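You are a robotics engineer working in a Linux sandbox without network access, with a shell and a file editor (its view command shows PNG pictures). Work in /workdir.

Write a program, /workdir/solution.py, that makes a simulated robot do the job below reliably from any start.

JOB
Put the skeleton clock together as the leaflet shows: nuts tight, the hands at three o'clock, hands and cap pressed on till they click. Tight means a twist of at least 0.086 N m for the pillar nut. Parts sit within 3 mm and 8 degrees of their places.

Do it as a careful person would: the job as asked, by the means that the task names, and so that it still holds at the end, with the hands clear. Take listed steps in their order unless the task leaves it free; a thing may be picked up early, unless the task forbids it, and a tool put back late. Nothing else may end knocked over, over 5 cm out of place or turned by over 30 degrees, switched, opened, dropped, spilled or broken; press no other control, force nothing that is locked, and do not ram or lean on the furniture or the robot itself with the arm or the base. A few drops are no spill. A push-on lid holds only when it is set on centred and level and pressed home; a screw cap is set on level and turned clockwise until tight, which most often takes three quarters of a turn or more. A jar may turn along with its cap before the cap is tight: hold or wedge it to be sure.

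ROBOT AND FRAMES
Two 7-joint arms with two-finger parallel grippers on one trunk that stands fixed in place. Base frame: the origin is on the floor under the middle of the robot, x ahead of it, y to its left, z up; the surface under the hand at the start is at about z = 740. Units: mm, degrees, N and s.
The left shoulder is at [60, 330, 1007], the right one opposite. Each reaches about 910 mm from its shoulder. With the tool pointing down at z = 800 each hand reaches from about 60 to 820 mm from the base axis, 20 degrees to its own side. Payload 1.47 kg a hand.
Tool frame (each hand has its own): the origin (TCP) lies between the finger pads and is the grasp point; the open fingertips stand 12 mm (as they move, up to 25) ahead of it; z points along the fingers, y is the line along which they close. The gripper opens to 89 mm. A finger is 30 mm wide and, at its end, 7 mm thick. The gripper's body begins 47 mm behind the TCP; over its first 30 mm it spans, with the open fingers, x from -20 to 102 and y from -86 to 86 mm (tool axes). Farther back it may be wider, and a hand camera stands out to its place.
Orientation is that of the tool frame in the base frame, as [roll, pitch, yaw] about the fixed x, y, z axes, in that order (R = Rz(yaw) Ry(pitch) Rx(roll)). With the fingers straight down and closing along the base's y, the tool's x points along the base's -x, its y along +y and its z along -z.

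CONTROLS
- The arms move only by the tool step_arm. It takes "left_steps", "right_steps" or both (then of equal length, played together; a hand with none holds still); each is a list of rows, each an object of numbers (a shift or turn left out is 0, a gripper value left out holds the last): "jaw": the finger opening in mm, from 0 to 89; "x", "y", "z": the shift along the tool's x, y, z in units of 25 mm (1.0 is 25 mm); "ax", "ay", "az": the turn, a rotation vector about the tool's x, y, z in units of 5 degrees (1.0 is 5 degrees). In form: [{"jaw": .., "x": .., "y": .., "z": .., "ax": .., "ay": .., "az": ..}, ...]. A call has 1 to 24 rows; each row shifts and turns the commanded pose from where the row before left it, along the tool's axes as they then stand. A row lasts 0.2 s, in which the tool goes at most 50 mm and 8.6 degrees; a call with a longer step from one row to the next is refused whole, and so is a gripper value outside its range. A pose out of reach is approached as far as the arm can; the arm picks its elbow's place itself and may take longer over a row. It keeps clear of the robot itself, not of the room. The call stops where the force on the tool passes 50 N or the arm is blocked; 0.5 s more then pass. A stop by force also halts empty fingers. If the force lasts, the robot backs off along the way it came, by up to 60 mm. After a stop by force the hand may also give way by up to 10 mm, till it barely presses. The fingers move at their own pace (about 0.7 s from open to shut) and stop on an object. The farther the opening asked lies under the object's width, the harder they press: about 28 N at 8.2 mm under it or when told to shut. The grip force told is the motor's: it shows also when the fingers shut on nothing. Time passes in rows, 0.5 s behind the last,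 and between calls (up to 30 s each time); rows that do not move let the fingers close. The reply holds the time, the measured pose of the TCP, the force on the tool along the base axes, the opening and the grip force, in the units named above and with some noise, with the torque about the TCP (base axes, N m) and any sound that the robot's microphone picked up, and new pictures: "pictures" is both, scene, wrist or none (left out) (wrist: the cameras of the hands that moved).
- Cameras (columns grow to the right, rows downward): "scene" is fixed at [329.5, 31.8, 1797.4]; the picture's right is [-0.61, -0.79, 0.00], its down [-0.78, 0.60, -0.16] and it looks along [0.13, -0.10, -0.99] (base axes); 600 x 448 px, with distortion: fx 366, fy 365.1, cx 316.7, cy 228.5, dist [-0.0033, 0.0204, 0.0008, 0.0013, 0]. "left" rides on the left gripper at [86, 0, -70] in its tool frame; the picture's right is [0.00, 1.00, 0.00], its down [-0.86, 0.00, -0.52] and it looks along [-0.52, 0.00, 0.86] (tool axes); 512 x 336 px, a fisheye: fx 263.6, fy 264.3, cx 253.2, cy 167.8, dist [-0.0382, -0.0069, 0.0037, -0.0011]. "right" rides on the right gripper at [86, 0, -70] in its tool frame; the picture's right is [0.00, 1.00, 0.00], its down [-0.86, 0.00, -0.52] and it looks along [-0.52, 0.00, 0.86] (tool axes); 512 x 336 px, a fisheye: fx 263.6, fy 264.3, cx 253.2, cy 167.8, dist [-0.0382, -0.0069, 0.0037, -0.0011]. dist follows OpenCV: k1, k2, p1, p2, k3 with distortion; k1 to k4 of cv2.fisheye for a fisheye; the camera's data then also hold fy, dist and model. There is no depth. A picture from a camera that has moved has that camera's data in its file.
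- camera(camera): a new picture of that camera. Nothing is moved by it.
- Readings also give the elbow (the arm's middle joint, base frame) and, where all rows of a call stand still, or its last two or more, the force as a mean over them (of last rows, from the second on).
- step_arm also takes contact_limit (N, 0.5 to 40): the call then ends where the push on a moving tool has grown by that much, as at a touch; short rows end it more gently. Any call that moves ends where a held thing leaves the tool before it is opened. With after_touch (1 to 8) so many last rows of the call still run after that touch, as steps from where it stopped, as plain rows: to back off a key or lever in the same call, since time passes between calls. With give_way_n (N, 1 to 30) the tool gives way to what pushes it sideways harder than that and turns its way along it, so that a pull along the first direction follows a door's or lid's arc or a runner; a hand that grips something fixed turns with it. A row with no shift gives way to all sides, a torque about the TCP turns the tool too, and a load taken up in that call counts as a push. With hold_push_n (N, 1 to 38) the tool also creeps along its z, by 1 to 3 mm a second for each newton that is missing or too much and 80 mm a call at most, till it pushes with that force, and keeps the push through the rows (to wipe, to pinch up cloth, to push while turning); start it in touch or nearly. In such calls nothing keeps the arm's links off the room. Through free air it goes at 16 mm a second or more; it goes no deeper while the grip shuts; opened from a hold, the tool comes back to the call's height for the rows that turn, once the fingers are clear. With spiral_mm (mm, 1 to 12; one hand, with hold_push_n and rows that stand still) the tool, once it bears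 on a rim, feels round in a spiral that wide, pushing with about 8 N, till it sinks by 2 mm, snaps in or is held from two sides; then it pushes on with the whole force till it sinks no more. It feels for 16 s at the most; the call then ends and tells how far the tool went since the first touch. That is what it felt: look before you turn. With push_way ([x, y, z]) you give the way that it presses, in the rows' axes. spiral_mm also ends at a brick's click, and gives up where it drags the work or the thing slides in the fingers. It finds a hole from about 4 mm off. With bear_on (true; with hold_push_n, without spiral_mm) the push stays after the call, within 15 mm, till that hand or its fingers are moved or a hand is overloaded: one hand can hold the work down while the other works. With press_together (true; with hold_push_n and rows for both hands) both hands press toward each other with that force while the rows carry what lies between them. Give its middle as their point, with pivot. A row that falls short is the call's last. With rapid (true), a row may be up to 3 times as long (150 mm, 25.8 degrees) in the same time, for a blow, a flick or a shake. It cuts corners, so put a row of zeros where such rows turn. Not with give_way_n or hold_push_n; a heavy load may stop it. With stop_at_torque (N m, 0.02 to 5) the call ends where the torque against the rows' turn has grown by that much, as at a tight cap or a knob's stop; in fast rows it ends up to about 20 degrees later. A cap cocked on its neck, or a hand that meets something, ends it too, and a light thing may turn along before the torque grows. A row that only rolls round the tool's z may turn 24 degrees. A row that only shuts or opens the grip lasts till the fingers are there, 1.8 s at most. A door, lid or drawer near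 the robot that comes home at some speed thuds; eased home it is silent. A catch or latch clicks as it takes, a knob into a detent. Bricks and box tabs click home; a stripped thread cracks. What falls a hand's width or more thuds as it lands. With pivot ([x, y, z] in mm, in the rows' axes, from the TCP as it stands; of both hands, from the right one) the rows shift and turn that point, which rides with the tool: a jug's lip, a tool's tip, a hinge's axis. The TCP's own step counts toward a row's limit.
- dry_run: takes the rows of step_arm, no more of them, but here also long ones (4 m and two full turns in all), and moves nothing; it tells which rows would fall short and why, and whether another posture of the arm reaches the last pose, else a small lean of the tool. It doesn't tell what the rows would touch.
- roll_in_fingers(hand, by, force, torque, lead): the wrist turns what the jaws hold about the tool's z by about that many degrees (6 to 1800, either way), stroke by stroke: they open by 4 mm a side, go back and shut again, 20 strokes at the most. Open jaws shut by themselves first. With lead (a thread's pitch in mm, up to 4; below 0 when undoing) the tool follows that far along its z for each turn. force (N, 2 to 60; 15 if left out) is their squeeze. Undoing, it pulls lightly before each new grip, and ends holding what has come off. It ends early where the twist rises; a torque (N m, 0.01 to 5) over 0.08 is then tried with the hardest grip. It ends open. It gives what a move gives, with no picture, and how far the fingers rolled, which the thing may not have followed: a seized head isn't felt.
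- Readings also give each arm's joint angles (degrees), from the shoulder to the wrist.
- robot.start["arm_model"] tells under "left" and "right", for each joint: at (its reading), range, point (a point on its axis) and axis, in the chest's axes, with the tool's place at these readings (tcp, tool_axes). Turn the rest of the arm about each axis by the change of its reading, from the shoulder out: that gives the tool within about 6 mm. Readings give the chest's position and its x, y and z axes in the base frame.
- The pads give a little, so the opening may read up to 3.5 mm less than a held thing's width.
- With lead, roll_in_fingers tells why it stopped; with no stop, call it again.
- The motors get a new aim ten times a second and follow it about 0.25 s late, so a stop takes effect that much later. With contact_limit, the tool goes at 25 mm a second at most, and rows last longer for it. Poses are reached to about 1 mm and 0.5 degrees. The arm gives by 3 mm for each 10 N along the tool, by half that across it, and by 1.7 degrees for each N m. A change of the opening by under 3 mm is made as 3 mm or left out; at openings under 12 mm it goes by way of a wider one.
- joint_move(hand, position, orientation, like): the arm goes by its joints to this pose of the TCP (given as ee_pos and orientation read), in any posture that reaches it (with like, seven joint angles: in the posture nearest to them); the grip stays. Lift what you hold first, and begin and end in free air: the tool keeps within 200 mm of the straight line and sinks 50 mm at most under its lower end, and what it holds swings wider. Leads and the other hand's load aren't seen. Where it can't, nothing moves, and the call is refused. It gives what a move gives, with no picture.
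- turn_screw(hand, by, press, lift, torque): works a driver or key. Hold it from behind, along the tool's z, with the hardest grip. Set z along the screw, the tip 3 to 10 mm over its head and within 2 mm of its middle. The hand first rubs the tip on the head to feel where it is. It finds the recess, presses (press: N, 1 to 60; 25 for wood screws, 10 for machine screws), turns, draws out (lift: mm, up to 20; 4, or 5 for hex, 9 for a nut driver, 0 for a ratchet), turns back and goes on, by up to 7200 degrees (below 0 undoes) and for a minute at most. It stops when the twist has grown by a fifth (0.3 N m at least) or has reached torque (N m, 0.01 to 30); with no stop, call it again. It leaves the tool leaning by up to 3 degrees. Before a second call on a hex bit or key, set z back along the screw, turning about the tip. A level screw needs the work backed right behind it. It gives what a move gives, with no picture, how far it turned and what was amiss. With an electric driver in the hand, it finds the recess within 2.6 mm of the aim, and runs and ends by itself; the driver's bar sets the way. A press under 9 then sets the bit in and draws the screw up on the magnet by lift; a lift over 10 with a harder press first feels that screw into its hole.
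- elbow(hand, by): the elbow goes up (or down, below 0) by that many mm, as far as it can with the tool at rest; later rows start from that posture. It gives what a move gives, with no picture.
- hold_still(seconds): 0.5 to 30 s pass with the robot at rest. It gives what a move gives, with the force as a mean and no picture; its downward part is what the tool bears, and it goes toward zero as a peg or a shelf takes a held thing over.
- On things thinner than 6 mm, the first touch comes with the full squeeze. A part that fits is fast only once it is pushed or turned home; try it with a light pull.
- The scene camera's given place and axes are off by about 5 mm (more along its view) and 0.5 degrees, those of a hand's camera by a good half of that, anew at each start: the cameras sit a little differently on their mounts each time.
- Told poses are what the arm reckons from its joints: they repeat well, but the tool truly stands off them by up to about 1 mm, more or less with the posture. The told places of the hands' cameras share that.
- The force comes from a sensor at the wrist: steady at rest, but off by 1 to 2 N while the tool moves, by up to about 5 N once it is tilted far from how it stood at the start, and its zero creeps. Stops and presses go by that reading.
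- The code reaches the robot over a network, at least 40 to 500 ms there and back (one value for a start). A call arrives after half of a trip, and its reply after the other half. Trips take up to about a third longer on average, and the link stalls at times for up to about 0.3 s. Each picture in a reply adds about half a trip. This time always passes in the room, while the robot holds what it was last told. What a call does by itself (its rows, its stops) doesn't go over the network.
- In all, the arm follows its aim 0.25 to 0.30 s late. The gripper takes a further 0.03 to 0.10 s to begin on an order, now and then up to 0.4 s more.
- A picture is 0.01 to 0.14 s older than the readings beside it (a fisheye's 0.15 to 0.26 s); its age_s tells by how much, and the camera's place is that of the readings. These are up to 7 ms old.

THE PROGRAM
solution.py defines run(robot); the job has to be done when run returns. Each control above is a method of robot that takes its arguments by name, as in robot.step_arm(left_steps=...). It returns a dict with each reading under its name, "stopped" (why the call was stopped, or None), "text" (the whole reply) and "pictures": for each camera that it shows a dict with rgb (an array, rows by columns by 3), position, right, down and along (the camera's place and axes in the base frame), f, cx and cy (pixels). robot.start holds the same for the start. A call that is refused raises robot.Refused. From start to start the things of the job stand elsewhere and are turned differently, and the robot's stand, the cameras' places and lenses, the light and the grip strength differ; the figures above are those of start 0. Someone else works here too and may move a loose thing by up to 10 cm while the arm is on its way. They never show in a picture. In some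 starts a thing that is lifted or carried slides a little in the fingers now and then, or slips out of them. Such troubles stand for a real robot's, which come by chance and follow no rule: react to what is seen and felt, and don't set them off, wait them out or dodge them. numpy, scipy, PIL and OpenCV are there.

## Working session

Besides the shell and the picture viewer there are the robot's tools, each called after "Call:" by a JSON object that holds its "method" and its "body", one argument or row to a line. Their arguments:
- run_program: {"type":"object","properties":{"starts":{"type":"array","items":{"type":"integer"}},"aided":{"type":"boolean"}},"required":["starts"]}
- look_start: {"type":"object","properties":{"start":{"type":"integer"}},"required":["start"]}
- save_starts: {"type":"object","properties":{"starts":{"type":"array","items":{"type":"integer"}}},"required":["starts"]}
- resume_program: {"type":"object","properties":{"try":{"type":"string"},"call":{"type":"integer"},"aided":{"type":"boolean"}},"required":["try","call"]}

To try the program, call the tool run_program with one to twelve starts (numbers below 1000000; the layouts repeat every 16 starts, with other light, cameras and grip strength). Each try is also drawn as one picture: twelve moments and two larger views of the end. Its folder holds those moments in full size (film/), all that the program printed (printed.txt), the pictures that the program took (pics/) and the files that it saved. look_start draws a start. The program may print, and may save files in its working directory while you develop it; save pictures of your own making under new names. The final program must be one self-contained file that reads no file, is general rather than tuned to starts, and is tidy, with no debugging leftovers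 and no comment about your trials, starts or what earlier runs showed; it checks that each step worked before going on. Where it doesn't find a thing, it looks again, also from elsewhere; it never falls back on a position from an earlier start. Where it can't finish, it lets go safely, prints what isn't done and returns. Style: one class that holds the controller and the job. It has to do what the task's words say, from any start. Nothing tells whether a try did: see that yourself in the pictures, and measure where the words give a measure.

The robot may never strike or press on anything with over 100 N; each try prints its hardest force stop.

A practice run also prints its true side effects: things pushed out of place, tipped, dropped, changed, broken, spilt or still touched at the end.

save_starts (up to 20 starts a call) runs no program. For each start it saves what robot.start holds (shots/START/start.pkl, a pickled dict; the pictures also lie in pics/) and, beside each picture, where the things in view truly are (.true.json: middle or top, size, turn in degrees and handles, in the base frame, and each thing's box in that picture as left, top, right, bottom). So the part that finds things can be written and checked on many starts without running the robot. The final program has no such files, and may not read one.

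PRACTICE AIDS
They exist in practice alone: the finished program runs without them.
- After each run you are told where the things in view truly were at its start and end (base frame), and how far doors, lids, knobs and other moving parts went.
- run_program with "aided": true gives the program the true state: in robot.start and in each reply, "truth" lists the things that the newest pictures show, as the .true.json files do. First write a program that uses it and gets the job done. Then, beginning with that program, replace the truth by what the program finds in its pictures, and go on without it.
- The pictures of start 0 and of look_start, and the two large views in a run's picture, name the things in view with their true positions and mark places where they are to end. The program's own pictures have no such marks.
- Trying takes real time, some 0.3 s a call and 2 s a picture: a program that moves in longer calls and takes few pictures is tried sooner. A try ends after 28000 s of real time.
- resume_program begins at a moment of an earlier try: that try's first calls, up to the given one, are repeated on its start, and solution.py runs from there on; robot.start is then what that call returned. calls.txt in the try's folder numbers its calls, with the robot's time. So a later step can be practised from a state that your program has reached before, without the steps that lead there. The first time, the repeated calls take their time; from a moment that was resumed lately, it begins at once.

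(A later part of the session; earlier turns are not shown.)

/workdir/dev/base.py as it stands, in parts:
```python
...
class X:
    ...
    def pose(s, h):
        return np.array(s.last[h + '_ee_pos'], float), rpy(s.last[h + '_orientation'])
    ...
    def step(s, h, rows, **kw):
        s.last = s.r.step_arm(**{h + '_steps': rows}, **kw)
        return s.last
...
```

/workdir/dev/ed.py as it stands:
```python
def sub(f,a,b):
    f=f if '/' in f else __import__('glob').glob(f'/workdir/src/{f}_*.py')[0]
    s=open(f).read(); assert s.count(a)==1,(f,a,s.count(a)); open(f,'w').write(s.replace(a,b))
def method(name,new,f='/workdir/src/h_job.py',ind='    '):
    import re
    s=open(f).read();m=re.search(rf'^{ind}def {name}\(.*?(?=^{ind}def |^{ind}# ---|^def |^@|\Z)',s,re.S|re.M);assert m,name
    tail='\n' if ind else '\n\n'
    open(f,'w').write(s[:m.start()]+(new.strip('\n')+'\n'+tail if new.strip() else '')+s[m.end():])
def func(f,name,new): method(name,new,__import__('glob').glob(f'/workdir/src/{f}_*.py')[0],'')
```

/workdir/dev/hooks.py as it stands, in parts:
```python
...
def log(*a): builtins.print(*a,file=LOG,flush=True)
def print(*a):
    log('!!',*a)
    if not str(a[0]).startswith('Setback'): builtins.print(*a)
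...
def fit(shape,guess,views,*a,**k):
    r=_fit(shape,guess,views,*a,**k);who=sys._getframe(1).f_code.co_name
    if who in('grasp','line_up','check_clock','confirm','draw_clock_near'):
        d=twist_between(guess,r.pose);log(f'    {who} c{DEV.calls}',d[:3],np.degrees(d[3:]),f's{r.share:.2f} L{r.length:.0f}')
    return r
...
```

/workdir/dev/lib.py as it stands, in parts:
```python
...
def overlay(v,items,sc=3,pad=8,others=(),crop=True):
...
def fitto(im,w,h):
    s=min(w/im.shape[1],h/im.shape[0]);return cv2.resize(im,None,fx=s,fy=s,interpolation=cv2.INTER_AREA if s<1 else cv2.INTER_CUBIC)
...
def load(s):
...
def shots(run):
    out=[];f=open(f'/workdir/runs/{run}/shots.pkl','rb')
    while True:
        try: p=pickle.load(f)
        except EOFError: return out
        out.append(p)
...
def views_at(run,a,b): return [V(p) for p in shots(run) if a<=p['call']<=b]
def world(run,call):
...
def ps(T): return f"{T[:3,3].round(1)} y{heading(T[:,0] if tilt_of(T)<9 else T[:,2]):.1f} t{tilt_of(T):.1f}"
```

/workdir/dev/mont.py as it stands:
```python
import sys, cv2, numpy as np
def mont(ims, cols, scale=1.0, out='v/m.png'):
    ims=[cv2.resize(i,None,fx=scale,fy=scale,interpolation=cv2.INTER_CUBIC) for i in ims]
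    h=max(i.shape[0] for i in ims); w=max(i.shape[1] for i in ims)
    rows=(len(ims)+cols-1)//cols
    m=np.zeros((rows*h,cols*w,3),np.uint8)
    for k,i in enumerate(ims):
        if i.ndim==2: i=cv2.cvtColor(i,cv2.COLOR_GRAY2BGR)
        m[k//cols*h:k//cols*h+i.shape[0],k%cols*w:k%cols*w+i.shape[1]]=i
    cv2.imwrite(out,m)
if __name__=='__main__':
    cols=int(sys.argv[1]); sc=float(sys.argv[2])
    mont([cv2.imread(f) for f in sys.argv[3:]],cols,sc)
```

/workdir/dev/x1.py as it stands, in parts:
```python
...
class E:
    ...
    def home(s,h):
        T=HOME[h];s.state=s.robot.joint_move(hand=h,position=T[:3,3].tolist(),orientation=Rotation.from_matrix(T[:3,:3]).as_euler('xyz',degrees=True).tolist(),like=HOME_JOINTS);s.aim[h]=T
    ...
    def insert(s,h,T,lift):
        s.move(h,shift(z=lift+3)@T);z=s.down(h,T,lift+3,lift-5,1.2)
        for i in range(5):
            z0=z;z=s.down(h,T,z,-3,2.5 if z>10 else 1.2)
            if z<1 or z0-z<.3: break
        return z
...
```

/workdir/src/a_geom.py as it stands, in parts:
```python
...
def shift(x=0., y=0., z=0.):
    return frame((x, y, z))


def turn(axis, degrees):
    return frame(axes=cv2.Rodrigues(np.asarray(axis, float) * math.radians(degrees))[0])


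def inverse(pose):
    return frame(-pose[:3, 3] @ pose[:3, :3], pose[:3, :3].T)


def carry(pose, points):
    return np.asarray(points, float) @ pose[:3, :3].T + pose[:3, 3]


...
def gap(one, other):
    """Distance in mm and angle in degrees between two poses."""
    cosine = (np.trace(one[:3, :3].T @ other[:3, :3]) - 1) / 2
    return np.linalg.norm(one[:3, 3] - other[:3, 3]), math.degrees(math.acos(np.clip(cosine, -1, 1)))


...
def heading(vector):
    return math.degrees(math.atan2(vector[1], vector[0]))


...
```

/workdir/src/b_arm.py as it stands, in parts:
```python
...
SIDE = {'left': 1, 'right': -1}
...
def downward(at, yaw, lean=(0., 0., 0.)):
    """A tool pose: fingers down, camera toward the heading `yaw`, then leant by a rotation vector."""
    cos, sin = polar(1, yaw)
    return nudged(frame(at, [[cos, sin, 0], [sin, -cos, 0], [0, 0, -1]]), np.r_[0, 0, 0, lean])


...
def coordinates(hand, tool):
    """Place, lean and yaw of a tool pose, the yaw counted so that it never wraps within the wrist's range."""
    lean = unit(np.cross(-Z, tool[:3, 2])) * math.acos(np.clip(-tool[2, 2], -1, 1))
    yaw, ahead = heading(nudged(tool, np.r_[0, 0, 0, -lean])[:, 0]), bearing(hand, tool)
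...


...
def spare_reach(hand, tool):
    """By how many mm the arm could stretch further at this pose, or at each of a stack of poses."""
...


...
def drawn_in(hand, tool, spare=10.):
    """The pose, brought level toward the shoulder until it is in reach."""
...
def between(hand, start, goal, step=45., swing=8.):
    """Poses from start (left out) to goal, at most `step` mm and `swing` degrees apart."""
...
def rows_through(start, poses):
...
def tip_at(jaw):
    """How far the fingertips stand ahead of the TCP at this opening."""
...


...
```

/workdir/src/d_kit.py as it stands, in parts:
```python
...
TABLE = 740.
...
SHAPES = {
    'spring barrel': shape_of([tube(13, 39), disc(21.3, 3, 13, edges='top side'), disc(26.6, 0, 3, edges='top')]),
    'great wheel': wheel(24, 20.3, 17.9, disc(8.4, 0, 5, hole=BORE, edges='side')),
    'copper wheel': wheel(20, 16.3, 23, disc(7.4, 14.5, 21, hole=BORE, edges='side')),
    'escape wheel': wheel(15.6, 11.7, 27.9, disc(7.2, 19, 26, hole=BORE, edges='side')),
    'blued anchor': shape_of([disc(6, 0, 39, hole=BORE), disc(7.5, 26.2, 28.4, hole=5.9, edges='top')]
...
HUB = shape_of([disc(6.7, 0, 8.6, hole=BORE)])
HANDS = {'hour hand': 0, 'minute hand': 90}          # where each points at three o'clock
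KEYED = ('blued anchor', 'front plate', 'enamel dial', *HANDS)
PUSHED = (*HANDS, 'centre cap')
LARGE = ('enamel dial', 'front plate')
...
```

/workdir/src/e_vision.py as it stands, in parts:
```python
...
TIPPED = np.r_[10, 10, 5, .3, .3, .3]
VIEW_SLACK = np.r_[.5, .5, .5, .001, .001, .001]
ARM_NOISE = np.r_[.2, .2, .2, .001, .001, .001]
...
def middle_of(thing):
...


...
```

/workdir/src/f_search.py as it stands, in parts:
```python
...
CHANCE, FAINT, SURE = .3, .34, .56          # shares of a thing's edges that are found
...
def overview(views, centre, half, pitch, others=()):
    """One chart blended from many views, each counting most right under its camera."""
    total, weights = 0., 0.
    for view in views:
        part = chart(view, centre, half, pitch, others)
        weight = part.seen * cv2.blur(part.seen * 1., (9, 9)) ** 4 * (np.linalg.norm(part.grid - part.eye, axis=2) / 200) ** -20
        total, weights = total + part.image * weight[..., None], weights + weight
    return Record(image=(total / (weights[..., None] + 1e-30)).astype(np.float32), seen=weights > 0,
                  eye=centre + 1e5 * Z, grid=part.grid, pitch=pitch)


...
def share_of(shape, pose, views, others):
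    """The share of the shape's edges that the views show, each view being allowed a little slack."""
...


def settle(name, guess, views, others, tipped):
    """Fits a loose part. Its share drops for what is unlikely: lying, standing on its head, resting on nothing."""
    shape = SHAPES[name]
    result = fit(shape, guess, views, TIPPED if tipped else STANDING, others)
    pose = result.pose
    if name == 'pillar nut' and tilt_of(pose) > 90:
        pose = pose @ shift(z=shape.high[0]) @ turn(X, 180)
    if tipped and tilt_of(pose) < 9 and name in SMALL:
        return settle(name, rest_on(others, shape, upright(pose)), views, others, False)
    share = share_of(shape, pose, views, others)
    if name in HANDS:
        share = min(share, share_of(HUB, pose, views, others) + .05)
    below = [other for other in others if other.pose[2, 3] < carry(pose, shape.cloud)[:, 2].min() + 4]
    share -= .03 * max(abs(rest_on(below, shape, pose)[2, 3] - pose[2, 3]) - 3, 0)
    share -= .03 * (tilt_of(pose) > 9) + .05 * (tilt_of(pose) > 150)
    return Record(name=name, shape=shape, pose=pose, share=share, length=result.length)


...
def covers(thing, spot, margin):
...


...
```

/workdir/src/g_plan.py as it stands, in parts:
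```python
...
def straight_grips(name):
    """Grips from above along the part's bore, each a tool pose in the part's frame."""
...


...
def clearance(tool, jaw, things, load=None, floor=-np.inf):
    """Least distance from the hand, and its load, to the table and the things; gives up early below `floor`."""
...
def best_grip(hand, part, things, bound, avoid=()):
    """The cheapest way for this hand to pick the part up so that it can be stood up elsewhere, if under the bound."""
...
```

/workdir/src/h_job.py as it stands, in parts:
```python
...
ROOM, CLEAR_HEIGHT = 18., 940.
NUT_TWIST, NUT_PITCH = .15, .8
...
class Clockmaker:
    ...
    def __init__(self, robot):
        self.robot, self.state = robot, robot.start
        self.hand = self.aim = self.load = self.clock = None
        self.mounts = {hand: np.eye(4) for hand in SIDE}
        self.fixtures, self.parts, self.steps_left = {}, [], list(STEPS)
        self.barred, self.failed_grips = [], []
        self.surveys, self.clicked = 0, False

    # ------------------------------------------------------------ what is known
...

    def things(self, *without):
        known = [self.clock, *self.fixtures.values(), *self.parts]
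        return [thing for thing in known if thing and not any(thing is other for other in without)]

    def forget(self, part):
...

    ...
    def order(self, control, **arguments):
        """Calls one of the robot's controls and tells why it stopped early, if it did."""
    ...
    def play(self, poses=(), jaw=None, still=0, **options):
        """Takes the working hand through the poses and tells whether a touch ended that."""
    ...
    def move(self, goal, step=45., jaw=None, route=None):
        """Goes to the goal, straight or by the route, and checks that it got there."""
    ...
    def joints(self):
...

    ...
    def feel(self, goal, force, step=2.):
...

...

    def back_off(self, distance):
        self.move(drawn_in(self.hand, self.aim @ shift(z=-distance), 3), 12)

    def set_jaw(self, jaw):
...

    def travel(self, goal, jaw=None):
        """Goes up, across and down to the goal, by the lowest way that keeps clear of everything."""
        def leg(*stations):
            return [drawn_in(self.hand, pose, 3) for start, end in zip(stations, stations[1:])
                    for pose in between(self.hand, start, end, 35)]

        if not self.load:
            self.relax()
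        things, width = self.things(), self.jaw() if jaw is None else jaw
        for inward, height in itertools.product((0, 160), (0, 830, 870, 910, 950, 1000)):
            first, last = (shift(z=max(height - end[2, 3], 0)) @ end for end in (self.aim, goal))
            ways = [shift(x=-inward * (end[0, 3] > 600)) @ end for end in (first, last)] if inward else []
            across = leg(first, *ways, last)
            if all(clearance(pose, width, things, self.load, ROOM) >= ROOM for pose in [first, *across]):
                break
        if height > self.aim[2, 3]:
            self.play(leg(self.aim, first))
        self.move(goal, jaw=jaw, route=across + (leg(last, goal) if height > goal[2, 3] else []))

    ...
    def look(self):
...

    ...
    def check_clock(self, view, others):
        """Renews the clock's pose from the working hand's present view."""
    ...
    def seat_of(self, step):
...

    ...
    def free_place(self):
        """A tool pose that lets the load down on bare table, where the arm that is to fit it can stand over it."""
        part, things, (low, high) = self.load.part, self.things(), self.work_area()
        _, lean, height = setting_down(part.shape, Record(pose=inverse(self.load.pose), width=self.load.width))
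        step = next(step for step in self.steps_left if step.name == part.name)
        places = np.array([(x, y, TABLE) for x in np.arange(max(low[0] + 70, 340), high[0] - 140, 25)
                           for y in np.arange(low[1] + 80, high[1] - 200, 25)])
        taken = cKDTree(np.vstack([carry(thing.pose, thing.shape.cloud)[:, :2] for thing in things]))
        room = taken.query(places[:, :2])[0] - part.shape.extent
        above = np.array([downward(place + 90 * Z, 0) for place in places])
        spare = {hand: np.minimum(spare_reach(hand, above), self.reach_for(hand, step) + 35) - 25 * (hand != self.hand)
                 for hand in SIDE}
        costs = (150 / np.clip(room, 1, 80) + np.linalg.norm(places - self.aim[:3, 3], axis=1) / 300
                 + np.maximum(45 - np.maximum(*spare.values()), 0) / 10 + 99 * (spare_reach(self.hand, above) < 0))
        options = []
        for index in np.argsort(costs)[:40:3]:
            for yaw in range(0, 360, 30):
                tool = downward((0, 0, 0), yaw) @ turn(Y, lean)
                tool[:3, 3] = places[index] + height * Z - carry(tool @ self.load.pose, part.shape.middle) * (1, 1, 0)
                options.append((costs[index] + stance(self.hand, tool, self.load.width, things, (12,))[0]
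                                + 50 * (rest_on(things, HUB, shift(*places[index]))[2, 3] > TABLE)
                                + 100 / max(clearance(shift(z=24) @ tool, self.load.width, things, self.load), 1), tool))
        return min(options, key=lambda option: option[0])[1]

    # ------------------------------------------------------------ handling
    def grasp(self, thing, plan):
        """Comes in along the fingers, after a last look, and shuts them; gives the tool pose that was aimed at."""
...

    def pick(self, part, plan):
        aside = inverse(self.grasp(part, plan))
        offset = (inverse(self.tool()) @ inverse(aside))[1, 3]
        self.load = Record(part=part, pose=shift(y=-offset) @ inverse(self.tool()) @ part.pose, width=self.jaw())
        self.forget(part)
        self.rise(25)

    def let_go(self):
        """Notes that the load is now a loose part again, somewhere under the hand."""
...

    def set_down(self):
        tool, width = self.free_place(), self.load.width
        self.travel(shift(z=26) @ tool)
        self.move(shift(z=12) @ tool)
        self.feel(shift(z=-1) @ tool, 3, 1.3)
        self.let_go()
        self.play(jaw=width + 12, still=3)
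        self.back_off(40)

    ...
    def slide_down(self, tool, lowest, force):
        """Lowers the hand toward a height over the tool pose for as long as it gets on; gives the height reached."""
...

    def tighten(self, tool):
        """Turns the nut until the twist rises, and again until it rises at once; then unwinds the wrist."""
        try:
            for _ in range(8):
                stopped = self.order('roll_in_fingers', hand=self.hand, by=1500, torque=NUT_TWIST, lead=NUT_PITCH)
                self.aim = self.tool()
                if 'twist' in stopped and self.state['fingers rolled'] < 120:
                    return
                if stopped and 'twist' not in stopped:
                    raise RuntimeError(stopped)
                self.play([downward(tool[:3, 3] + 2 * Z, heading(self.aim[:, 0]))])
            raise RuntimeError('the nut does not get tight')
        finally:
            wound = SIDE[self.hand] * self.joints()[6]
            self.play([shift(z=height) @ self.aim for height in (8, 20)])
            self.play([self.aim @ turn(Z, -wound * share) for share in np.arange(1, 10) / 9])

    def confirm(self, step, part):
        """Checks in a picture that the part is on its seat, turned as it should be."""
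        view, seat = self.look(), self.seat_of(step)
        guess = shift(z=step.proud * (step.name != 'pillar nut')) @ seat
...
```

```bash
cd /workdir; cut -c1-260 runs/016_start7/log.txt
```

```text
    joints run [c0 t0 cpu0] J[38, -22, -16, 124, -6, 77, -156] side 33 ez 1298
   clock [590.0, 50.0, 797.0] -90.0
above hold 10.6 [589.4, 48.7, 886.1] [179.9, 0.0, -29.9] [ 0.2 -0.1 -0.3] [0.02, 0.03, 0.0] 0.0 22.6 []
    slide to -5.0: -0.7 [-0.4 -0.7] [0.  0.  0.3]
touch 14.5 [589.6, 49.3, 879.0] [179.9, 0.0, -29.9] [0.  0.  0.3] [0.03, 0.05, 0.01] 0.0 23.3 ["stopped in row 4 (left hand): the force on the tool changed by as much as was asked; the commanded pose now lies on the row's line, as far along as the tool got"]
    push 14 [590.6  48.9 879.1] y-29.9 t179.7 [-5.4  3.4 14.4]
push14 16.5 [590.6, 48.9, 879.1] [-179.9, -0.3, -29.9] [-5.4  3.4 14.4] [0.13, 0.14, 0.01] 0.0 22.5 []
    push 26 [590.9  48.7 879. ] y-29.9 t179.6 [-11.2   7.   26.4]
push26 18.5 [590.9, 48.7, 879.0] [-179.8, -0.4, -29.9] [-11.2   7.   26.4] [0.24, 0.31, 0.02] 0.0 22.3 []
    push 36 [591.3  48.1 879. ] y-29.9 t179.3 [-14.    8.8  35.2]
push36 20.5 [591.3, 48.1, 879.0] [-179.7, -0.6, -29.9] [-14.    8.8  35.2] [0.3, 0.37, 0.02] 0.0 21.5 []
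still 21.7 [591.3, 48.1, 879.0] [-179.7, -0.6, -29.9] [-14.    8.8  35.3] [0.32, 0.37, 0.02] 0.0 21.9 []
up 22.9 [591.9, 47.8, 879.1] [-179.5, -0.8, -29.9] [-10.6   6.4  31.3] [0.27, 0.31, 0.02] 0.0 22.2 []
up 24.2 [591.9, 47.8, 879.1] [-179.6, -0.9, -29.9] [-8.5  4.5 28. ] [0.22, 0.26, 0.03] 0.0 21.8 []
up 25.4 [591.9, 47.8, 879.1] [-179.6, -0.8, -29.9] [-6.9  3.6 24.8] [0.2, 0.22, 0.02] 0.0 23.0 []
up 26.6 [591.9, 47.8, 879.2] [-179.7, -0.8, -29.9] [-6.2  3.3 23.4] [0.15, 0.2, 0.02] 0.0 23.1 []
up 27.8 [591.9, 47.8, 879.2] [-179.7, -0.8, -29.9] [-4.7  2.3 20.3] [0.14, 0.16, 0.02] 0.0 21.8 []
up 29.0 [591.9, 47.8, 879.2] [-179.7, -0.8, -29.9] [-3.1  1.3 17.3] [0.11, 0.13, 0.01] 0.0 22.7 []
up 30.2 [591.9, 47.8, 879.2] [-179.8, -0.8, -29.9] [-1.6  0.4 14.3] [0.08, 0.09, 0.02] 0.0 22.8 []
up 31.4 [591.9, 47.8, 879.2] [-179.8, -0.8, -29.9] [-0.2 -0.4 11.1] [0.05, 0.03, 0.0] 0.0 22.9 []
   clock [590.0, 50.0, 797.0] -90.0
above rows 36.8 [589.9, 49.4, 886.0] [179.6, 0.2, -30.4] [ 0.1  0.  -0.3] [0.01, 0.02, 0.0] 0.0 22.9 []
    slide to -5.0: -0.5 [ 0.  -0.7] [-0.1  0.1  0. ]
touch 40.7 [590.0, 49.3, 879.2] [-179.9, 0.3, -29.8] [-0.1  0.1  0. ] [0.02, 0.0, 0.0] 0.0 22.4 ["stopped in row 4 (left hand): the force on the tool changed by as much as was asked; the commanded pose now lies on the row's line, as far along as the tool got"]
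down 41.9 [590.1, 49.1, 879.2] [-179.9, 0.2, -29.9] [-1.3  0.5  2.9] [0.05, -0.02, 0.01] 0.0 22.6 []
down 43.1 [590.3, 49.0, 879.1] [-179.8, 0.2, -29.9] [-2.4  1.4  5.9] [0.07, 0.06, 0.01] 0.0 22.4 []
down 44.3 [590.2, 48.9, 879.2] [-179.8, -0.2, -29.9] [-2.1  0.3  8.3] [0.07, 0.02, 0.0] 0.0 22.7 []
down 45.5 [590.1, 48.9, 879.2] [-179.8, -0.2, -29.9] [-3.4  1.2 11.3] [0.09, 0.07, 0.0] 0.0 22.6 []
down 46.7 [590.1, 48.9, 879.2] [-179.7, -0.2, -29.9] [-4.9  2.1 14.5] [0.13, 0.13, 0.01] 0.0 22.4 []
down 47.9 [590.1, 48.9, 879.2] [-179.7, -0.3, -29.9] [-6.5  3.1 17.5] [0.16, 0.14, 0.02] 0.0 22.4 []
up 49.1 [590.1, 48.9, 879.2] [-179.7, -0.2, -29.9] [-5.   2.2 14.4] [0.12, 0.12, 0.02] 0.0 22.7 []
up 50.3 [590.2, 48.9, 879.2] [-179.8, -0.2, -29.9] [-3.3  1.2 11.4] [0.1, 0.09, 0.01] 0.0 22.3 []
up 51.5 [590.2, 48.9, 879.2] [-179.8, -0.2, -29.9] [-1.9  0.2  8.3] [0.09, 0.04, 0.01] 0.0 22.5 []
up 52.7 [590.2, 48.9, 879.2] [-179.8, -0.1, -29.9] [-0.4 -0.7  5.2] [0.06, 0.0, 0.0] 0.0 22.8 []
up 53.9 [590.0, 49.1, 879.3] [-179.8, -0.1, -29.9] [ 0.7 -1.3  2.3] [0.03, -0.02, 0.01] 0.0 23.6 []
up 55.1 [589.9, 49.2, 879.3] [-179.8, 0.2, -29.8] [-0.1 -0.1 -0.1] [0.04, 0.02, 0.0] 0.0 22.7 []
up 56.3 [590.2, 49.1, 881.1] [-179.8, 0.1, -29.8] [ 0.2 -0.3 -0.4] [0.05, 0.03, 0.0] 0.0 22.5 []
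up 57.5 [590.0, 49.0, 883.3] [-179.8, 0.1, -29.8] [ 0.2 -0.3 -0.7] [0.05, 0.03, 0.0] 0.0 22.5 []
   clock [590.0, 50.0, 797.0] -90.0
above null 62.5 [590.0, 50.0, 886.9] [179.8, -0.2, -29.9] [ 0.1 -0.2 -0.1] [0.03, 0.02, 0.0] 0.0 22.8 []
    slide to -5.0: -0.5 [ 0.7 -0.6] [0.1 0.2 0.3]
touch 65.8 [590.7, 49.4, 879.2] [180.0, -0.3, -30.0] [0.1 0.2 0.3] [0.02, 0.05, 0.01] 0.0 22.7 ["stopped in row 4 (left hand): the force on the tool changed by as much as was asked; the commanded pose now lies on the row's line, as far along as the tool got"]
down 67.0 [590.8, 49.2, 879.2] [180.0, -0.3, -30.0] [-1.   0.5  3.1] [0.08, 0.06, 0.01] 0.0 22.1 []
down 68.2 [591.0, 49.1, 879.2] [-180.0, -0.1, -30.0] [0.2 0.5 5.1] [0.04, 0.08, 0.01] 0.0 21.9 []
down 69.3 [591.0, 49.1, 879.1] [179.9, -0.2, -30.1] [-1.5  0.2  8. ] [0.07, 0.1, 0.01] 0.0 21.9 []
down 70.5 [591.0, 49.1, 879.1] [-180.0, -0.1, -30.0] [-2.9  2.2 11.2] [0.12, 0.16, 0.01] 0.0 21.9 []
down 71.7 [590.9, 49.1, 879.1] [180.0, -0.4, -30.1] [-2.4  1.3 13.5] [0.08, 0.16, 0.0] 0.0 22.1 []
down 72.9 [590.9, 49.1, 879.1] [180.0, -0.4, -30.1] [-4.   2.  16.4] [0.13, 0.17, 0.0] 0.0 22.0 []
up 74.1 [590.9, 49.2, 879.1] [180.0, -0.6, -30.1] [-0.2  0.2 12.7] [0.08, 0.1, 0.0] 0.0 22.0 []
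up 75.3 [590.9, 49.2, 879.1] [180.0, -0.6, -30.1] [ 1.4 -0.8  9.5] [0.04, 0.05, 0.0] 0.0 22.4 []
up 76.5 [590.9, 49.2, 879.1] [180.0, -0.5, -30.1] [ 3.  -1.8  5.9] [0.01, 0.01, 0.0] 0.0 22.3 []
up 77.7 [590.9, 49.2, 879.2] [179.9, -0.3, -30.1] [ 2.  -1.8  4.1] [0.05, 0.01, 0.0] 0.0 21.4 []
up 78.9 [590.2, 49.8, 879.0] [180.0, 0.0, -30.0] [ 0.9 -0.3  2.5] [0.04, 0.01, 0.0] 0.0 22.4 []
up 80.1 [590.1, 49.8, 879.0] [179.9, 0.2, -30.0] [ 0.1  0.  -0.1] [0.03, 0.06, 0.0] 0.0 22.8 []
up 81.3 [590.0, 49.7, 881.1] [179.9, 0.1, -30.0] [ 0.3 -0.2 -0.5] [0.04, 0.05, 0.0] 0.0 22.5 []
up 82.5 [590.1, 49.8, 883.2] [179.9, 0.1, -30.0] [ 0.  -0.2 -0.5] [0.05, 0.0, -0.01] 0.0 22.4 []
   clock [590.0, 50.0, 797.0] -90.0
above rows 86.7 [590.6, 49.7, 886.0] [-179.9, -0.3, -30.1] [ 0.3  0.  -0.4] [0.0, 0.05, 0.0] 3.9 0.0 []
    slide to -5.0: -0.7 [ 0.8 -0.3] [ 0.3 -0.3 -0.1]
touch 91.3 [590.8, 49.7, 879.0] [-179.8, -0.2, -30.1] [ 0.3 -0.3 -0.1] [0.03, 0.05, -0.01] 3.6 0.0 ["stopped in row 5 (left hand): the force on the tool changed by as much as was asked; the commanded pose now lies on the row's line, as far along as the tool go
down 92.5 [591.0, 49.4, 877.6] [-179.9, 0.3, -30.0] [0.7 0.3 0. ] [0.05, 0.04, -0.01] 3.9 0.2 []
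down 94.3 [591.0, 48.3, 878.9] [-179.8, 0.2, -30.0] [-1.   0.7  6.1] [0.07, 0.02, -0.02] 3.9 0.1 []
down 95.5 [591.3, 49.2, 878.7] [-179.7, -0.1, -30.0] [-1.2  2.   8.8] [0.12, 0.03, -0.02] 4.5 0.2 []
down 97.2 [591.6, 49.3, 878.7] [-179.5, -0.3, -30.0] [-2.2  3.7 11.6] [0.12, 0.1, -0.04] 4.5 0.2 []
down 99.0 [592.1, 49.3, 878.5] [-179.4, -0.1, -29.9] [-2.4  3.1 13.4] [0.16, 0.12, 0.02] 3.9 1.2 []
down 101.2 [591.4, 47.8, 879.1] [-179.5, -0.4, -29.8] [-6.   2.2 18. ] [0.23, 0.17, -0.02] 0.0 0.0 []
up 103.0 [591.5, 47.7, 879.1] [-179.4, -0.3, -30.2] [-2.6  1.  14.4] [0.14, 0.13, 0.0] 0.0 6.7 []
up 104.7 [592.5, 49.1, 878.5] [-179.5, -0.4, -30.2] [-0.7  2.  11.3] [0.09, 0.06, -0.03] 4.5 1.8 []
up 105.9 [592.1, 48.1, 878.6] [-179.7, -0.3, -29.9] [ 1.5 -0.2  7.8] [0.11, 0.08, 0.0] 3.9 0.1 []
up 107.1 [591.9, 48.0, 878.6] [-179.8, -0.2, -30.0] [ 2.3 -1.5  4.9] [0.06, 0.06, 0.0] 3.9 0.1 []
up 108.3 [590.7, 47.7, 879.3] [-179.8, -0.1, -30.1] [ 1.9 -1.7  3.1] [0.03, 0.08, -0.01] 3.9 0.0 []
up 109.5 [590.6, 47.5, 879.5] [-179.8, 0.1, -30.0] [ 0.  -1.2  2.3] [0.06, 0.09, 0.0] 3.6 0.1 []
up 110.7 [590.3, 49.2, 880.5] [-179.8, 0.2, -30.0] [ 0.4 -0.3 -0.8] [0.05, 0.06, 0.0] 3.9 0.0 []
up 111.9 [590.4, 49.1, 882.7] [-179.8, 0.2, -30.0] [ 0.7 -0.2 -0.6] [0.04, 0.1, -0.01] 3.9 0.1 []
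   clock [590.0, 50.0, 797.0] -90.0
```

```bash
cd /workdir; awk '/== blued anchor/{f=1} f' runs/015_start1/log.txt | cut -c1-200 | head -50; cat runs/015_start1/printed.txt | tail -5 | cut -c1-600
```

```text
== blued anchor [c208 t417 cpu41]
  examine blued anchor [752.4 -59.5 740.1] y113.1 t0.0 s0.66 (err [ 1. -1.  1.] y112.0 t0)
   -> right blued anchor [752.6 -59.5 739.7] y112.3 t0.0 s0.63 (err [ 1. -1.  0.] y112.0 t0) [c214 t429 cpu44] J[11, 52, 15, 66, -11, 51, -76] side -28 ez 1148
  grasp blued anchor right w 12.0 jaw 28.0 tilt 12 roll -31 cost 2.5
    grasp c216 [ 0.4 -0.1  0. ] [0.  0.  0.6] s0.75 L250
   held 12.0 [-0.7  0.1 -0.5] [ 0.4 -0.3  0.1]
  place [ 716.1 -357.8  740. ] y120.1 t0.1 tool tilt 12 roll 3
== blued anchor [c226 t456 cpu45]
  examine blued anchor [ 716.1 -357.9  740. ] y120.3 t0.0 s0.63 (err [ 2. -1.  1.] y120.0 t0)
   -> right blued anchor [ 715.3 -358.2  739.6] y119.8 t0.0 s0.65 (err [ 1. -1.  0.] y120.0 t0) [c232 t468 cpu48] J[15, 47, -25, 74, 17, 62, 72] side 49 ez 1173
  grasp blued anchor right w 12 jaw 28 tilt 0 roll -88 cost 0.0
    grasp c234 [-0.2 -1.  -0. ] [0.  0.  0.7] s0.68 L269
   held 12.0 [ 0.3  0.1 -1. ] [ 0.5 -0.1  1.2]
    line_up c241 [-0.2  0.6 -0.3] [ 3.7 -0.9  0.4] s0.59 L219
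    check_clock c241 [-0.4  0.  -0. ] [ 0.1 -0.  -0. ] s0.62 L2265
    slide to 34.7: 34.3 [ 0.2 -0.7] [-0.4 -0.3 -0.3]
    slide to -1.5: -0.9 [0.  0.8] [-0.4  2.2  0.7]
    confirm c248 [-0.1  0.4 -0.2] [-0.3  0.6  0.1] s0.55 L259
    slide to -3.5: 0.9 [0.3 0.4] [ 0.  -0.4  0.7]
  DONE blued anchor [630.4  64.  759.1] y-89.9 t0.1 s0.65 (err [1. 2. 1.] y-91.0 t0) [c255 t512 cpu49]
== front plate [c255 t512 cpu49]
  examine front plate [637.8 302.  751.9] y-82.9 t0.0 s0.65 (err [-0.  0.  0.] y-83.0 t0)
    joints park [c256 t516 cpu49] J[9, -48, -7, 150, -5, 78, 6] side -35 ez 1242
   -> left front plate [637.  301.7 751.9] y-83.0 t0.0 s0.71 (err [-1. -0.  0.] y-83.0 t0) [c263 t529 cpu49] J[28, 31, -34, 94, 15, 60, 68] side -59 ez 1237
  grasp front plate left w 15 jaw 23 tilt 0 roll 11 cost 0.0
    grasp c265 [ 0.9  0.2 -0.4] [-0.  0.  0.] s0.57 L1146
   held 14.0 [-0.3 -0.3 -0.2] [ 0.7 -0.2  0.3]
    line_up c272 [-0.5 -0.3 -0.5] [0.1 0.7 0. ] s0.44 L1411
    check_clock c272 [-1.1 -0.1 -0. ] [-0.   0.   0.8] s0.18 L1632
!! Setback: the clock is not where it was
  recover [c272 t546 cpu49] [551.3  50.9 888. ] y0.1 t179.9 14.0 J[39, 23, -11, 101, 5, 57, 26] side -17 ez 1257 ["left joints allow a turn about the tool's z of: [210.0, -180.0]"]
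  place [ 331.4 -314.8  740.8] y-149.9 t0.6 tool tilt 0 roll 8
!! Setback: the arm fell short of its goal
  place [ 331.4 -314.8  740.8] y-149.9 t0.6 tool tilt 0 roll 8
!! Setback: the arm fell short of its goal
  place [ 331.4 -314.8  740.8] y-149.9 t0.6 tool tilt 0 roll 8
!! Setback: the arm fell short of its goal
!! Setback: the arm fell short of its goal
  recover [c277 t557 cpu50] [609.1  75.8 955.5] y51.5 t174.1 88.8 J[43, 26, -20, 86, 4, 67, 74] side -29 ez 1247 ["left joints allow a turn about the tool's z of: [260.0, -120.0]"]
  place [ 331.4 -314.8  740.8] y-149.9 t0.6 tool tilt 0 roll 8
!! Setback: the arm fell short of its goal
  place [ 331.4 -314.8  740.8] y-149.9 t0.6 tool tilt 0 roll 8
!! Setback: the arm fell short of its goal
  place [ 331.4 -314.8  740.8] y-149.9 t0.6 tool tilt 0 roll 8
!! Setback: the arm fell short of its goal
  clock [580.5  42.6 739.1] y-90.0 t0.2 0.59 [c292 t587 cpu53]
== front plate [c292 t587 cpu53]
    joints park [c309 t612 cpu53] J[-3, -47, 2, 150, 2, 77, -2] side -13 ez 1245
stock [c334 t648 cpu61] 
     clock [580.5  42.6 739.1] y-90.0 t0.2 s0.59 
Stopped: the front plate is nowhere to be seen. Not fitted: front plate, pillar nut, pillar nut, pillar nut, small wheel, hour wheel, enamel dial, hour hand, minute hand, centre cap
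[c723 t1309 cpu110] setbacks 8
```

```bash
cd /workdir/dev; export OMP_NUM_THREADS=1 OPENBLAS_NUM_THREADS=1; python - <<'EOF'
from lib import *
for s in (0,1,2,4,5,6,7,8,9,15):
    last={};print('start',s)
    for p in shots(f'015_start{s}'):
        for t in p['truth'] or []:
            if t['name'] in ('clock back',):
                c=np.r_[t['centre'],t['yaw']]
                if t['name'] in last and np.abs(c-last[t['name']][0]).max()>1.5: print('   ',t['name'],last[t['name']],'->',c,p['call'],p['tag'])
                last[t['name']]=c,p['call']
        if p['call']>420: break
EOF
```

```text
start 0
start 1
    clock back (array([590.,  50., 797., -90.]), 248) -> [581.  43. 797. -90.] 259 look_round
start 2
start 4
start 5
    clock back (array([690.,  50., 797., -90.]), 74) -> [649.  64. 797. -89.] 89 look_round
start 6
    clock back (array([666., 146., 797.,  92.]), 402) -> [664. 146. 807.  92.] 409 line_up
    clock back (array([664., 146., 807.,  92.]), 409) -> [533. 145. 797.  67.] 415 look_round
start 7
start 8
    clock back (array([564., -51., 797., -90.]), 343) -> [561. -51. 806. -87.] 350 line_up
    clock back (array([561., -51., 806., -87.]), 350) -> [ 407.  -32.  797. -126.] 357 look_round
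    clock back (array([ 407.,  -32.,  797., -126.]), 370) -> [ 401.  -35.  797. -125.] 397 look_round
start 9
start 15
```

```bash
cd /workdir/dev; export OMP_NUM_THREADS=1 OPENBLAS_NUM_THREADS=1; sed -n '246,262p' ../runs/015_start1/calls.txt; python - <<'EOF'
from lib import *
w=world('015_start1',255)
print(ps(w.aim),w.hand)
HOME = {hand: downward((310, 330 * side, 1000), 0) for hand, side in SIDE.items()}
goal=HOME['right']
def leg(*stations):
    return [drawn_in(w.hand, pose, 3) for start, end in zip(stations, stations[1:]) for pose in between(w.hand, start, end, 35)]
for height in (0, 830, 870, 910, 950, 1000):
    first, last = (shift(z=max(height - end[2, 3], 0)) @ end for end in (w.aim, goal))
    across=leg(first,last)
    print(height,[round(clearance(p,89,w.things),1) for p in [first,*across]])
for p in shots('015_start1'):
    if 240<p['call']<265: print(p['call'],p['hand'],p['tag'],p['tcp'],p['jaw'],[ (t['name'],t['centre'],t['yaw']) for t in p['truth'] if t['name'] in('clock back','blued anchor','great wheel')])
EOF
```

```text
246 499.6 s step_arm
247 501.1 s step_arm
248 502.0 s step_arm
249 503.2 s step_arm
250 504.3 s step_arm
251 506.9 s step_arm
252 508.4 s step_arm
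253 509.4 s step_arm
254 510.7 s step_arm
255 512.0 s step_arm
256 516.1 s step_arm
257 517.2 s joint_move
258 520.3 s step_arm
259 521.4 s step_arm
260 524.5 s step_arm
261 525.4 s step_arm
262 528.4 s step_arm
[630.4  63.  858. ] y-46.0 t179.9 right
0 [np.float64(20.1), np.float64(18.6), 25.0, 25.0, 25.0, 25.0, 25.0, 25.0, 25.0, 25.0, 25.0, 25.0, 25.0, 25.0, 25.0, 25.0, 25.0]
830 [np.float64(20.1), np.float64(18.6), 25.0, 25.0, 25.0, 25.0, 25.0, 25.0, 25.0, 25.0, 25.0, 25.0, 25.0, 25.0, 25.0, 25.0, 25.0]
870 [np.float64(20.6), np.float64(22.9), 25.0, 25.0, 25.0, 25.0, 25.0, 25.0, 25.0, 25.0, 25.0, 25.0, 25.0, 25.0, 25.0, 25.0]
910 [25.0, 25.0, 25.0, 25.0, 25.0, 25.0, 25.0, 25.0, 25.0, 25.0, 25.0, 25.0, 25.0, 25.0, 25.0, 25.0]
950 [25.0, 25.0, 25.0, 25.0, 25.0, 25.0, 25.0, 25.0, 25.0, 25.0, 25.0, 25.0, 25.0, 25.0, 25.0, 25.0]
1000 [25.0, 25.0, 25.0, 25.0, 25.0, 25.0, 25.0, 25.0, 25.0, 25.0, 25.0, 25.0, 25.0, 25.0, 25.0, 25.0]
241 right line_up [630.2  63.6 863.5] 12.0 [('clock back', [590.0, 50.0, 797.0], -90.0), ('great wheel', [590.0, 51.0, 778.0], 119.0), ('blued anchor', [629.0, 59.0, 829.0], -89.0)]
248 right confirm [630.2  62.9 859.5] 18.9 [('clock back', [590.0, 50.0, 797.0], -90.0), ('great wheel', [590.0, 51.0, 778.0], 119.0), ('blued anchor', [629.0, 59.0, 778.0], -91.0)]
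259 left look_round [647.6 274.7 893. ] 88.8 [('clock back', [581.0, 43.0, 797.0], -90.0), ('great wheel', [581.0, 43.0, 778.0], 120.0), ('blued anchor', [620.0, 52.0, 778.0], -92.0)]
261 left look_round [672.8 301.8 893.3] 88.8 [('clock back', [581.0, 43.0, 797.0], -90.0), ('great wheel', [581.0, 43.0, 778.0], 120.0), ('blued anchor', [620.0, 52.0, 778.0], -92.0)]
263 left look_round [650.7 330.6 892.6] 88.8 [('clock back', [581.0, 43.0, 797.0], -90.0), ('great wheel', [581.0, 43.0, 778.0], 120.0), ('blued anchor', [620.0, 52.0, 778.0], -92.0)]
```

```bash
cd /workdir/dev; export OMP_NUM_THREADS=1 OPENBLAS_NUM_THREADS=1; awk '/== blued anchor/{f=1} f' ../runs/015_start9/log.txt | cut -c1-200 | head -12; python - <<'EOF'
from lib import *
import re
L=open('../runs/015_start9/log.txt').read();c=[int(x) for x in re.findall(r'== blued anchor \[c(\d+)',L)]
w=world('015_start9',c[1]);a=[p for p in w.parts if p.name=='blued anchor'][0]
print(c[:3],a.pose,carry(a.pose,a.shape.cloud)[:,2].min())
for t in w.things:
    if np.linalg.norm(middle_of(t)-middle_of(a))<200: print(t.name,ps(t.pose))
vs=views_at('015_start9',c[0],c[1])[-3:]
mont([fitto(overlay(v,[(a.shape,a.pose)],6,20),400,400) for v in vs],'../v/a.png',3) if 0 else None
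cv2.imwrite('../v/a.png',np.hstack([cv2.resize(overlay(v,[(a.shape,a.pose)],6,20),(400,400)) for v in vs]))
others=[t for t in w.things if t is not a]
for dz in (0,1,2):
    b=Record(**vars(a));b.pose=shift(z=dz)@a.pose
    for h in SIDE:
        g=best_grip(h,b,others,70);print(dz,h,g and (g.cost,ps(b.pose@g.grip.pose)))
EOF
```

```text
== blued anchor [c242 t476 cpu60]
  examine blued anchor [ 795.2 -117.1  744.9] y-88.7 t90.4 s0.58 (err [-0.  1. -1.] y1.0 t90)
   -> right blued anchor [ 795.2 -117.7  743.9] y-89.0 t90.1 s0.55 (err [-1.  1. -2.] y1.0 t90) [c249 t488 cpu63] J[3, 59, 20, 58, -17, 54, -74] side -33 ez 1117
!! Setback: there is no way to grip the blued anchor
  recover [c249 t488 cpu63] [ 781.1 -140.2  824.7] y28.7 t166.9 88.9 J[3, 59, 20, 58, -17, 54, -74] side -33 ez 1117 ["right joints allow a turn about the tool's z of: [270.0, -110.0]"]
== blued anchor [c249 t488 cpu63]
  examine blued anchor [ 795.2 -117.7  743.9] y-89.0 t90.1 s0.55 (err [-1.  1. -2.] y1.0 t90)
   -> right blued anchor [ 795.2 -117.8  743.9] y-88.9 t90.3 s0.56 (err [-0.  1. -2.] y1.0 t90) [c255 t501 cpu67] J[22, 58, -13, 58, 9, 53, 78] side 20 ez 1120
!! Setback: there is no way to grip the blued anchor
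  recover [c255 t501 cpu67] [ 780.7 -140.6  822.4] y0.2 t167.0 88.9 J[22, 58, -13, 58, 9, 53, 78] side 20 ez 1120 ["right joints allow a turn about the tool's z of: [110.0, -270.0]"]
== blued anchor [c255 t501 cpu67]
  examine blued anchor [ 795.2 -117.8  743.9] y-88.9 t90.3 s0.56 (err [-0.  1. -2.] y1.0 t90)
[242, 249, 255] [[   0.71   -0.71    0.02  795.16]
 [   0.01   -0.01   -1.   -117.71]
 [   0.71    0.71   -0.    743.94]
 [   0.      0.      0.      1.  ]] 736.3984655191957
peg board [ 667.9 -253.6  739.8] y0.1 t0.1
pillar nut [ 622.3 -175.6  747.9] y0.1 t0.0
minute hand [ 791.2 -103.3  739.5] y-12.4 t0.1
blued anchor [ 795.2 -117.7  743.9] y-89.0 t90.1
0 left None
0 right None
1 left None
1 right None
2 left None
2 right (np.float64(27.748255529999696), '[ 788.9 -126.9  770. ] y23.6 t163.9')
```

View /workdir/v/a.png

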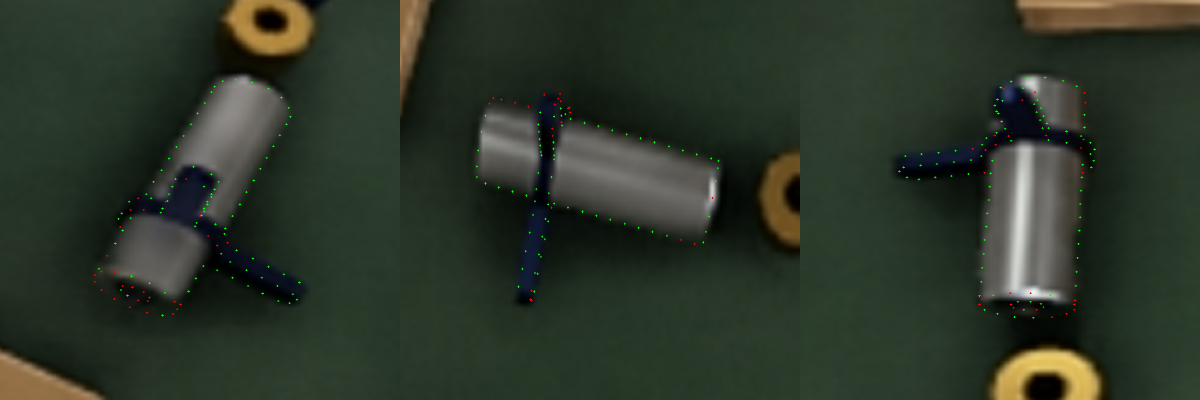

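```bash
cd /workdir
python - <<'EOF'
import sys;sys.path.insert(0,'dev')
from ed import *
# descents are slow
func('b','between','''
def between(hand, start, goal, step=45., swing=8., descent=14.):
    """Poses from start (left out) to goal, at most `step` mm, `swing` degrees and `descent` mm downward apart."""
    first, last = coordinates(hand, start), coordinates(hand, goal)
    change = last - first
    angle = math.hypot(math.degrees(np.linalg.norm(change[3:6])), change[6])
    count = math.ceil(max(1, np.linalg.norm(change[:3]) / step, angle / swing, -change[2] / descent))
    return [downward(c[:3], c[6], c[3:6]) for c in first + np.outer(np.arange(1, count + 1) / count, change)]
''')
sub('f','''    share = share_of(shape, pose, views, others)
    if name in HANDS:
        share = min(share, share_of(HUB, pose, views, others) + .05)
    below = [other for other in others if other.pose[2, 3] < carry(pose, shape.cloud)[:, 2].min() + 4]
''','''    sunk = TABLE - carry(pose, shape.cloud)[:, 2].min()
    if tipped and sunk > 1.2:
        pose = fit(shape, shift(z=sunk - .8) @ pose, views, RESTING, others, (2, 1.4, 1)).pose
    share = share_of(shape, pose, views, others)
    if name in HANDS:
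        share = min(share, share_of(HUB, pose, views, others) + .05)
    below = [other for other in others if other.pose[2, 3] < carry(pose, shape.cloud)[:, 2].min() + 4]
''')
sub('e','''VIEW_SLACK =''','''RESTING = np.r_[3, 3, .1, .02, .02, .1]
VIEW_SLACK =''')
sub('f','''    total, weights = 0., 0.
    for view in views:''','''    if not views:
        raise RuntimeError('the place could not be looked at')
    total, weights = 0., 0.
    for view in views:''')

sub('h','''        self.surveys, self.clicked = 0, False
''','''        self.surveys, self.placed, self.clicked = 0, None, False
''')
sub('h','''    def things(self, *without):''','''    def force(self):
        return np.array(self.state[self.hand + '_wrist_force'])

    def things(self, *without):''')
sub('h','''        things, width = self.things(), self.jaw() if jaw is None else jaw
''','''        things, widths = self.things(), {round(self.jaw()), round(self.jaw() if jaw is None else jaw)}
''')
sub('h','''            if all(clearance(pose, width, things, self.load, ROOM) >= ROOM for pose in [first, *across]):
                break
''','''            if all(clearance(pose, width, things, self.load, ROOM) >= ROOM
                   for pose in [first, *across] for width in widths):
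                break
''')
sub('h','''    def back_off(self, distance):''','''    def lift(self, height):
        """Raises the load gently, and lets go of it if it is caught on something."""
        goal = drawn_in(self.hand, shift(z=height) @ self.aim, 3)
        for _ in range(3):
            if not self.feel(goal, 6, 4):
                return
        width, part = self.load.width, self.let_go()
        self.set_jaw(width + 8)
        raise RuntimeError(f'the {part.name} is caught')

    def back_off(self, distance):''')
method('pick','''
    def pick(self, part, plan):
        aimed = self.grasp(part, plan)
        centred = shift(y=-(inverse(self.tool()) @ aimed)[1, 3])
        self.load = Record(part=part, pose=centred @ inverse(self.tool()) @ part.pose, width=self.jaw(), origin=aimed)
        self.forget(part)
        self.lift(16)
''')
sub('h','''+ 99 * (spare_reach(self.hand, above) < 0))''','''+ 999 * (spare_reach(self.hand, above) < 0))''')
sub('h','''        return min(options, key=lambda option: option[0])[1]
''','''        cost, tool = min(options, key=lambda option: option[0])
        on_rack = part.name in LARGE and covers(self.fixtures['rack'], self.load.origin[:3, 3], 60)
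        return self.load.origin if on_rack or cost > 150 else tool
''')
sub('h','''        self.move(shift(z=12) @ tool)
        self.feel(shift(z=-1) @ tool, 3, 1.3)
''','''        self.move(shift(z=14) @ tool, 6)
        self.feel(shift(z=-1) @ tool, 3, 1.5)
''')
method('tighten','''
    def tighten(self, tool):
        """Turns the nut until the twist rises, and again until it rises at once."""
        for _ in range(8):
            stopped = self.order('roll_in_fingers', hand=self.hand, by=1500, torque=NUT_TWIST, lead=NUT_PITCH)
            self.aim = self.tool()
            if 'twist' in stopped and self.state['fingers rolled'] < 120:
                return
            if stopped and 'twist' not in stopped:
                raise RuntimeError(stopped)
            self.play([downward(tool[:3, 3] + 2 * Z, heading(self.aim[:, 0]))])
        raise RuntimeError('the nut does not get tight')

    def unwind(self):
        """Takes the open hand up from a nut and turns the wrist back to the middle of its range."""
        wound = SIDE[self.hand] * self.joints()[6]
        self.set_jaw(30)
        self.play([shift(z=height) @ self.aim for height in (8, 20, 32)])
        self.play([self.aim @ turn(Z, wound * share) for share in np.arange(1, 11) / 10])
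''')
method('confirm','''
    def confirm(self, step, tool):
        """Looks from above at the part on its seat; gives by how many degrees it is turned from where it should be."""
        self.move(drawn_in(self.hand, shift(z=45) @ tool, 3), 12)
        view, part = self.look(), self.placed
        self.check_clock(view, self.things(self.clock))
        guess = shift(z=step.proud / 2) @ self.seat_of(step)
        tries = [fit(part.shape, guess @ turn(Z, yaw), [view], ON_PIN, self.things(part))
                 for yaw in ((0, 4, -4, 8, -8) if part.name in HANDS else (0,))]
        seen = max(tries, key=merit_of)
        if seen.share < CHANCE or gap(seen.pose, guess)[0] > 4:
            self.placed = None
            raise RuntimeError(f'the {step.name} is not seen on its seat')
        part.pose = seen.pose
        return heading((inverse(guess) @ seen.pose)[:, 0]) if step.name in KEYED else 0.

    def straighten(self, step, tool):
        """Turns the part on its pin until it is seen to point the right way."""
        width = straight_grips(step.name)[0].width
        for _ in range(4):
            skew = self.confirm(step, tool)
            if abs(skew) < 3.5 or step.name in LARGE:
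                return
            tool = self.grip_over(step, tool) 
            self.feel(shift(z=.5) @ tool, 4, 2.5)
            self.set_jaw(0)
            self.play(between(self.hand, self.aim, self.aim @ turn(Z, skew), swing=1), still=2)
            self.set_jaw(width + 8)
        if abs(self.confirm(step, tool)) > 7:
            raise RuntimeError(f'the {step.name} does not turn to its place')
''')
method('press','''
    def push_home(self):
        """Presses down ever harder, steering off side forces, until a click is heard; then eases off again."""
        start, rest = self.aim, self.force()
        for _ in range(16):
            push = self.force() - rest
            if self.clicked or push[2] > HARDEST_PUSH:
                break
            deeper = shift(*.3 * push[:2], -2.5) @ self.aim
            rows, self.aim = rows_through(self.aim, [deeper]) + [{}], deeper
            if self.order('step_arm', **{self.hand + '_steps': rows}):
                break
        rows, self.aim = rows_through(self.aim, [shift(z=3) @ start]), shift(z=3) @ start
        self.order('step_arm', **{self.hand + '_steps': rows})

    def press(self, step, tool):
        """Feels the top of a small part with the fingertips, on both sides of its pin; presses a push fit home."""
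        jaw = 0 if step.name == 'centre cap' else 7.5
        top = self.seat_of(step)[2, 3] + SHAPES[step.name].high.max() + tip_at(jaw)
        tool = shift(z=top - tool[2, 3]) @ tool
        self.move(shift(z=7) @ tool)
        self.set_jaw(jaw)
        height = self.slide_down(tool, -3.5, 4)
        if step.name in PUSHED:
            self.push_home()
        self.move(shift(z=7) @ tool)
        self.set_jaw(22)
        if not (self.clicked if step.name in PUSHED else abs(height) < 2.4):
            self.placed = None
            raise RuntimeError(f'the {step.name} is not home')
''')
EOF
grep -n "ON_PIN\|def grip_over" src/*.py
```

```text
src/h_job.py:567:        tries = [fit(part.shape, guess @ turn(Z, yaw), [view], ON_PIN, self.things(part))
```

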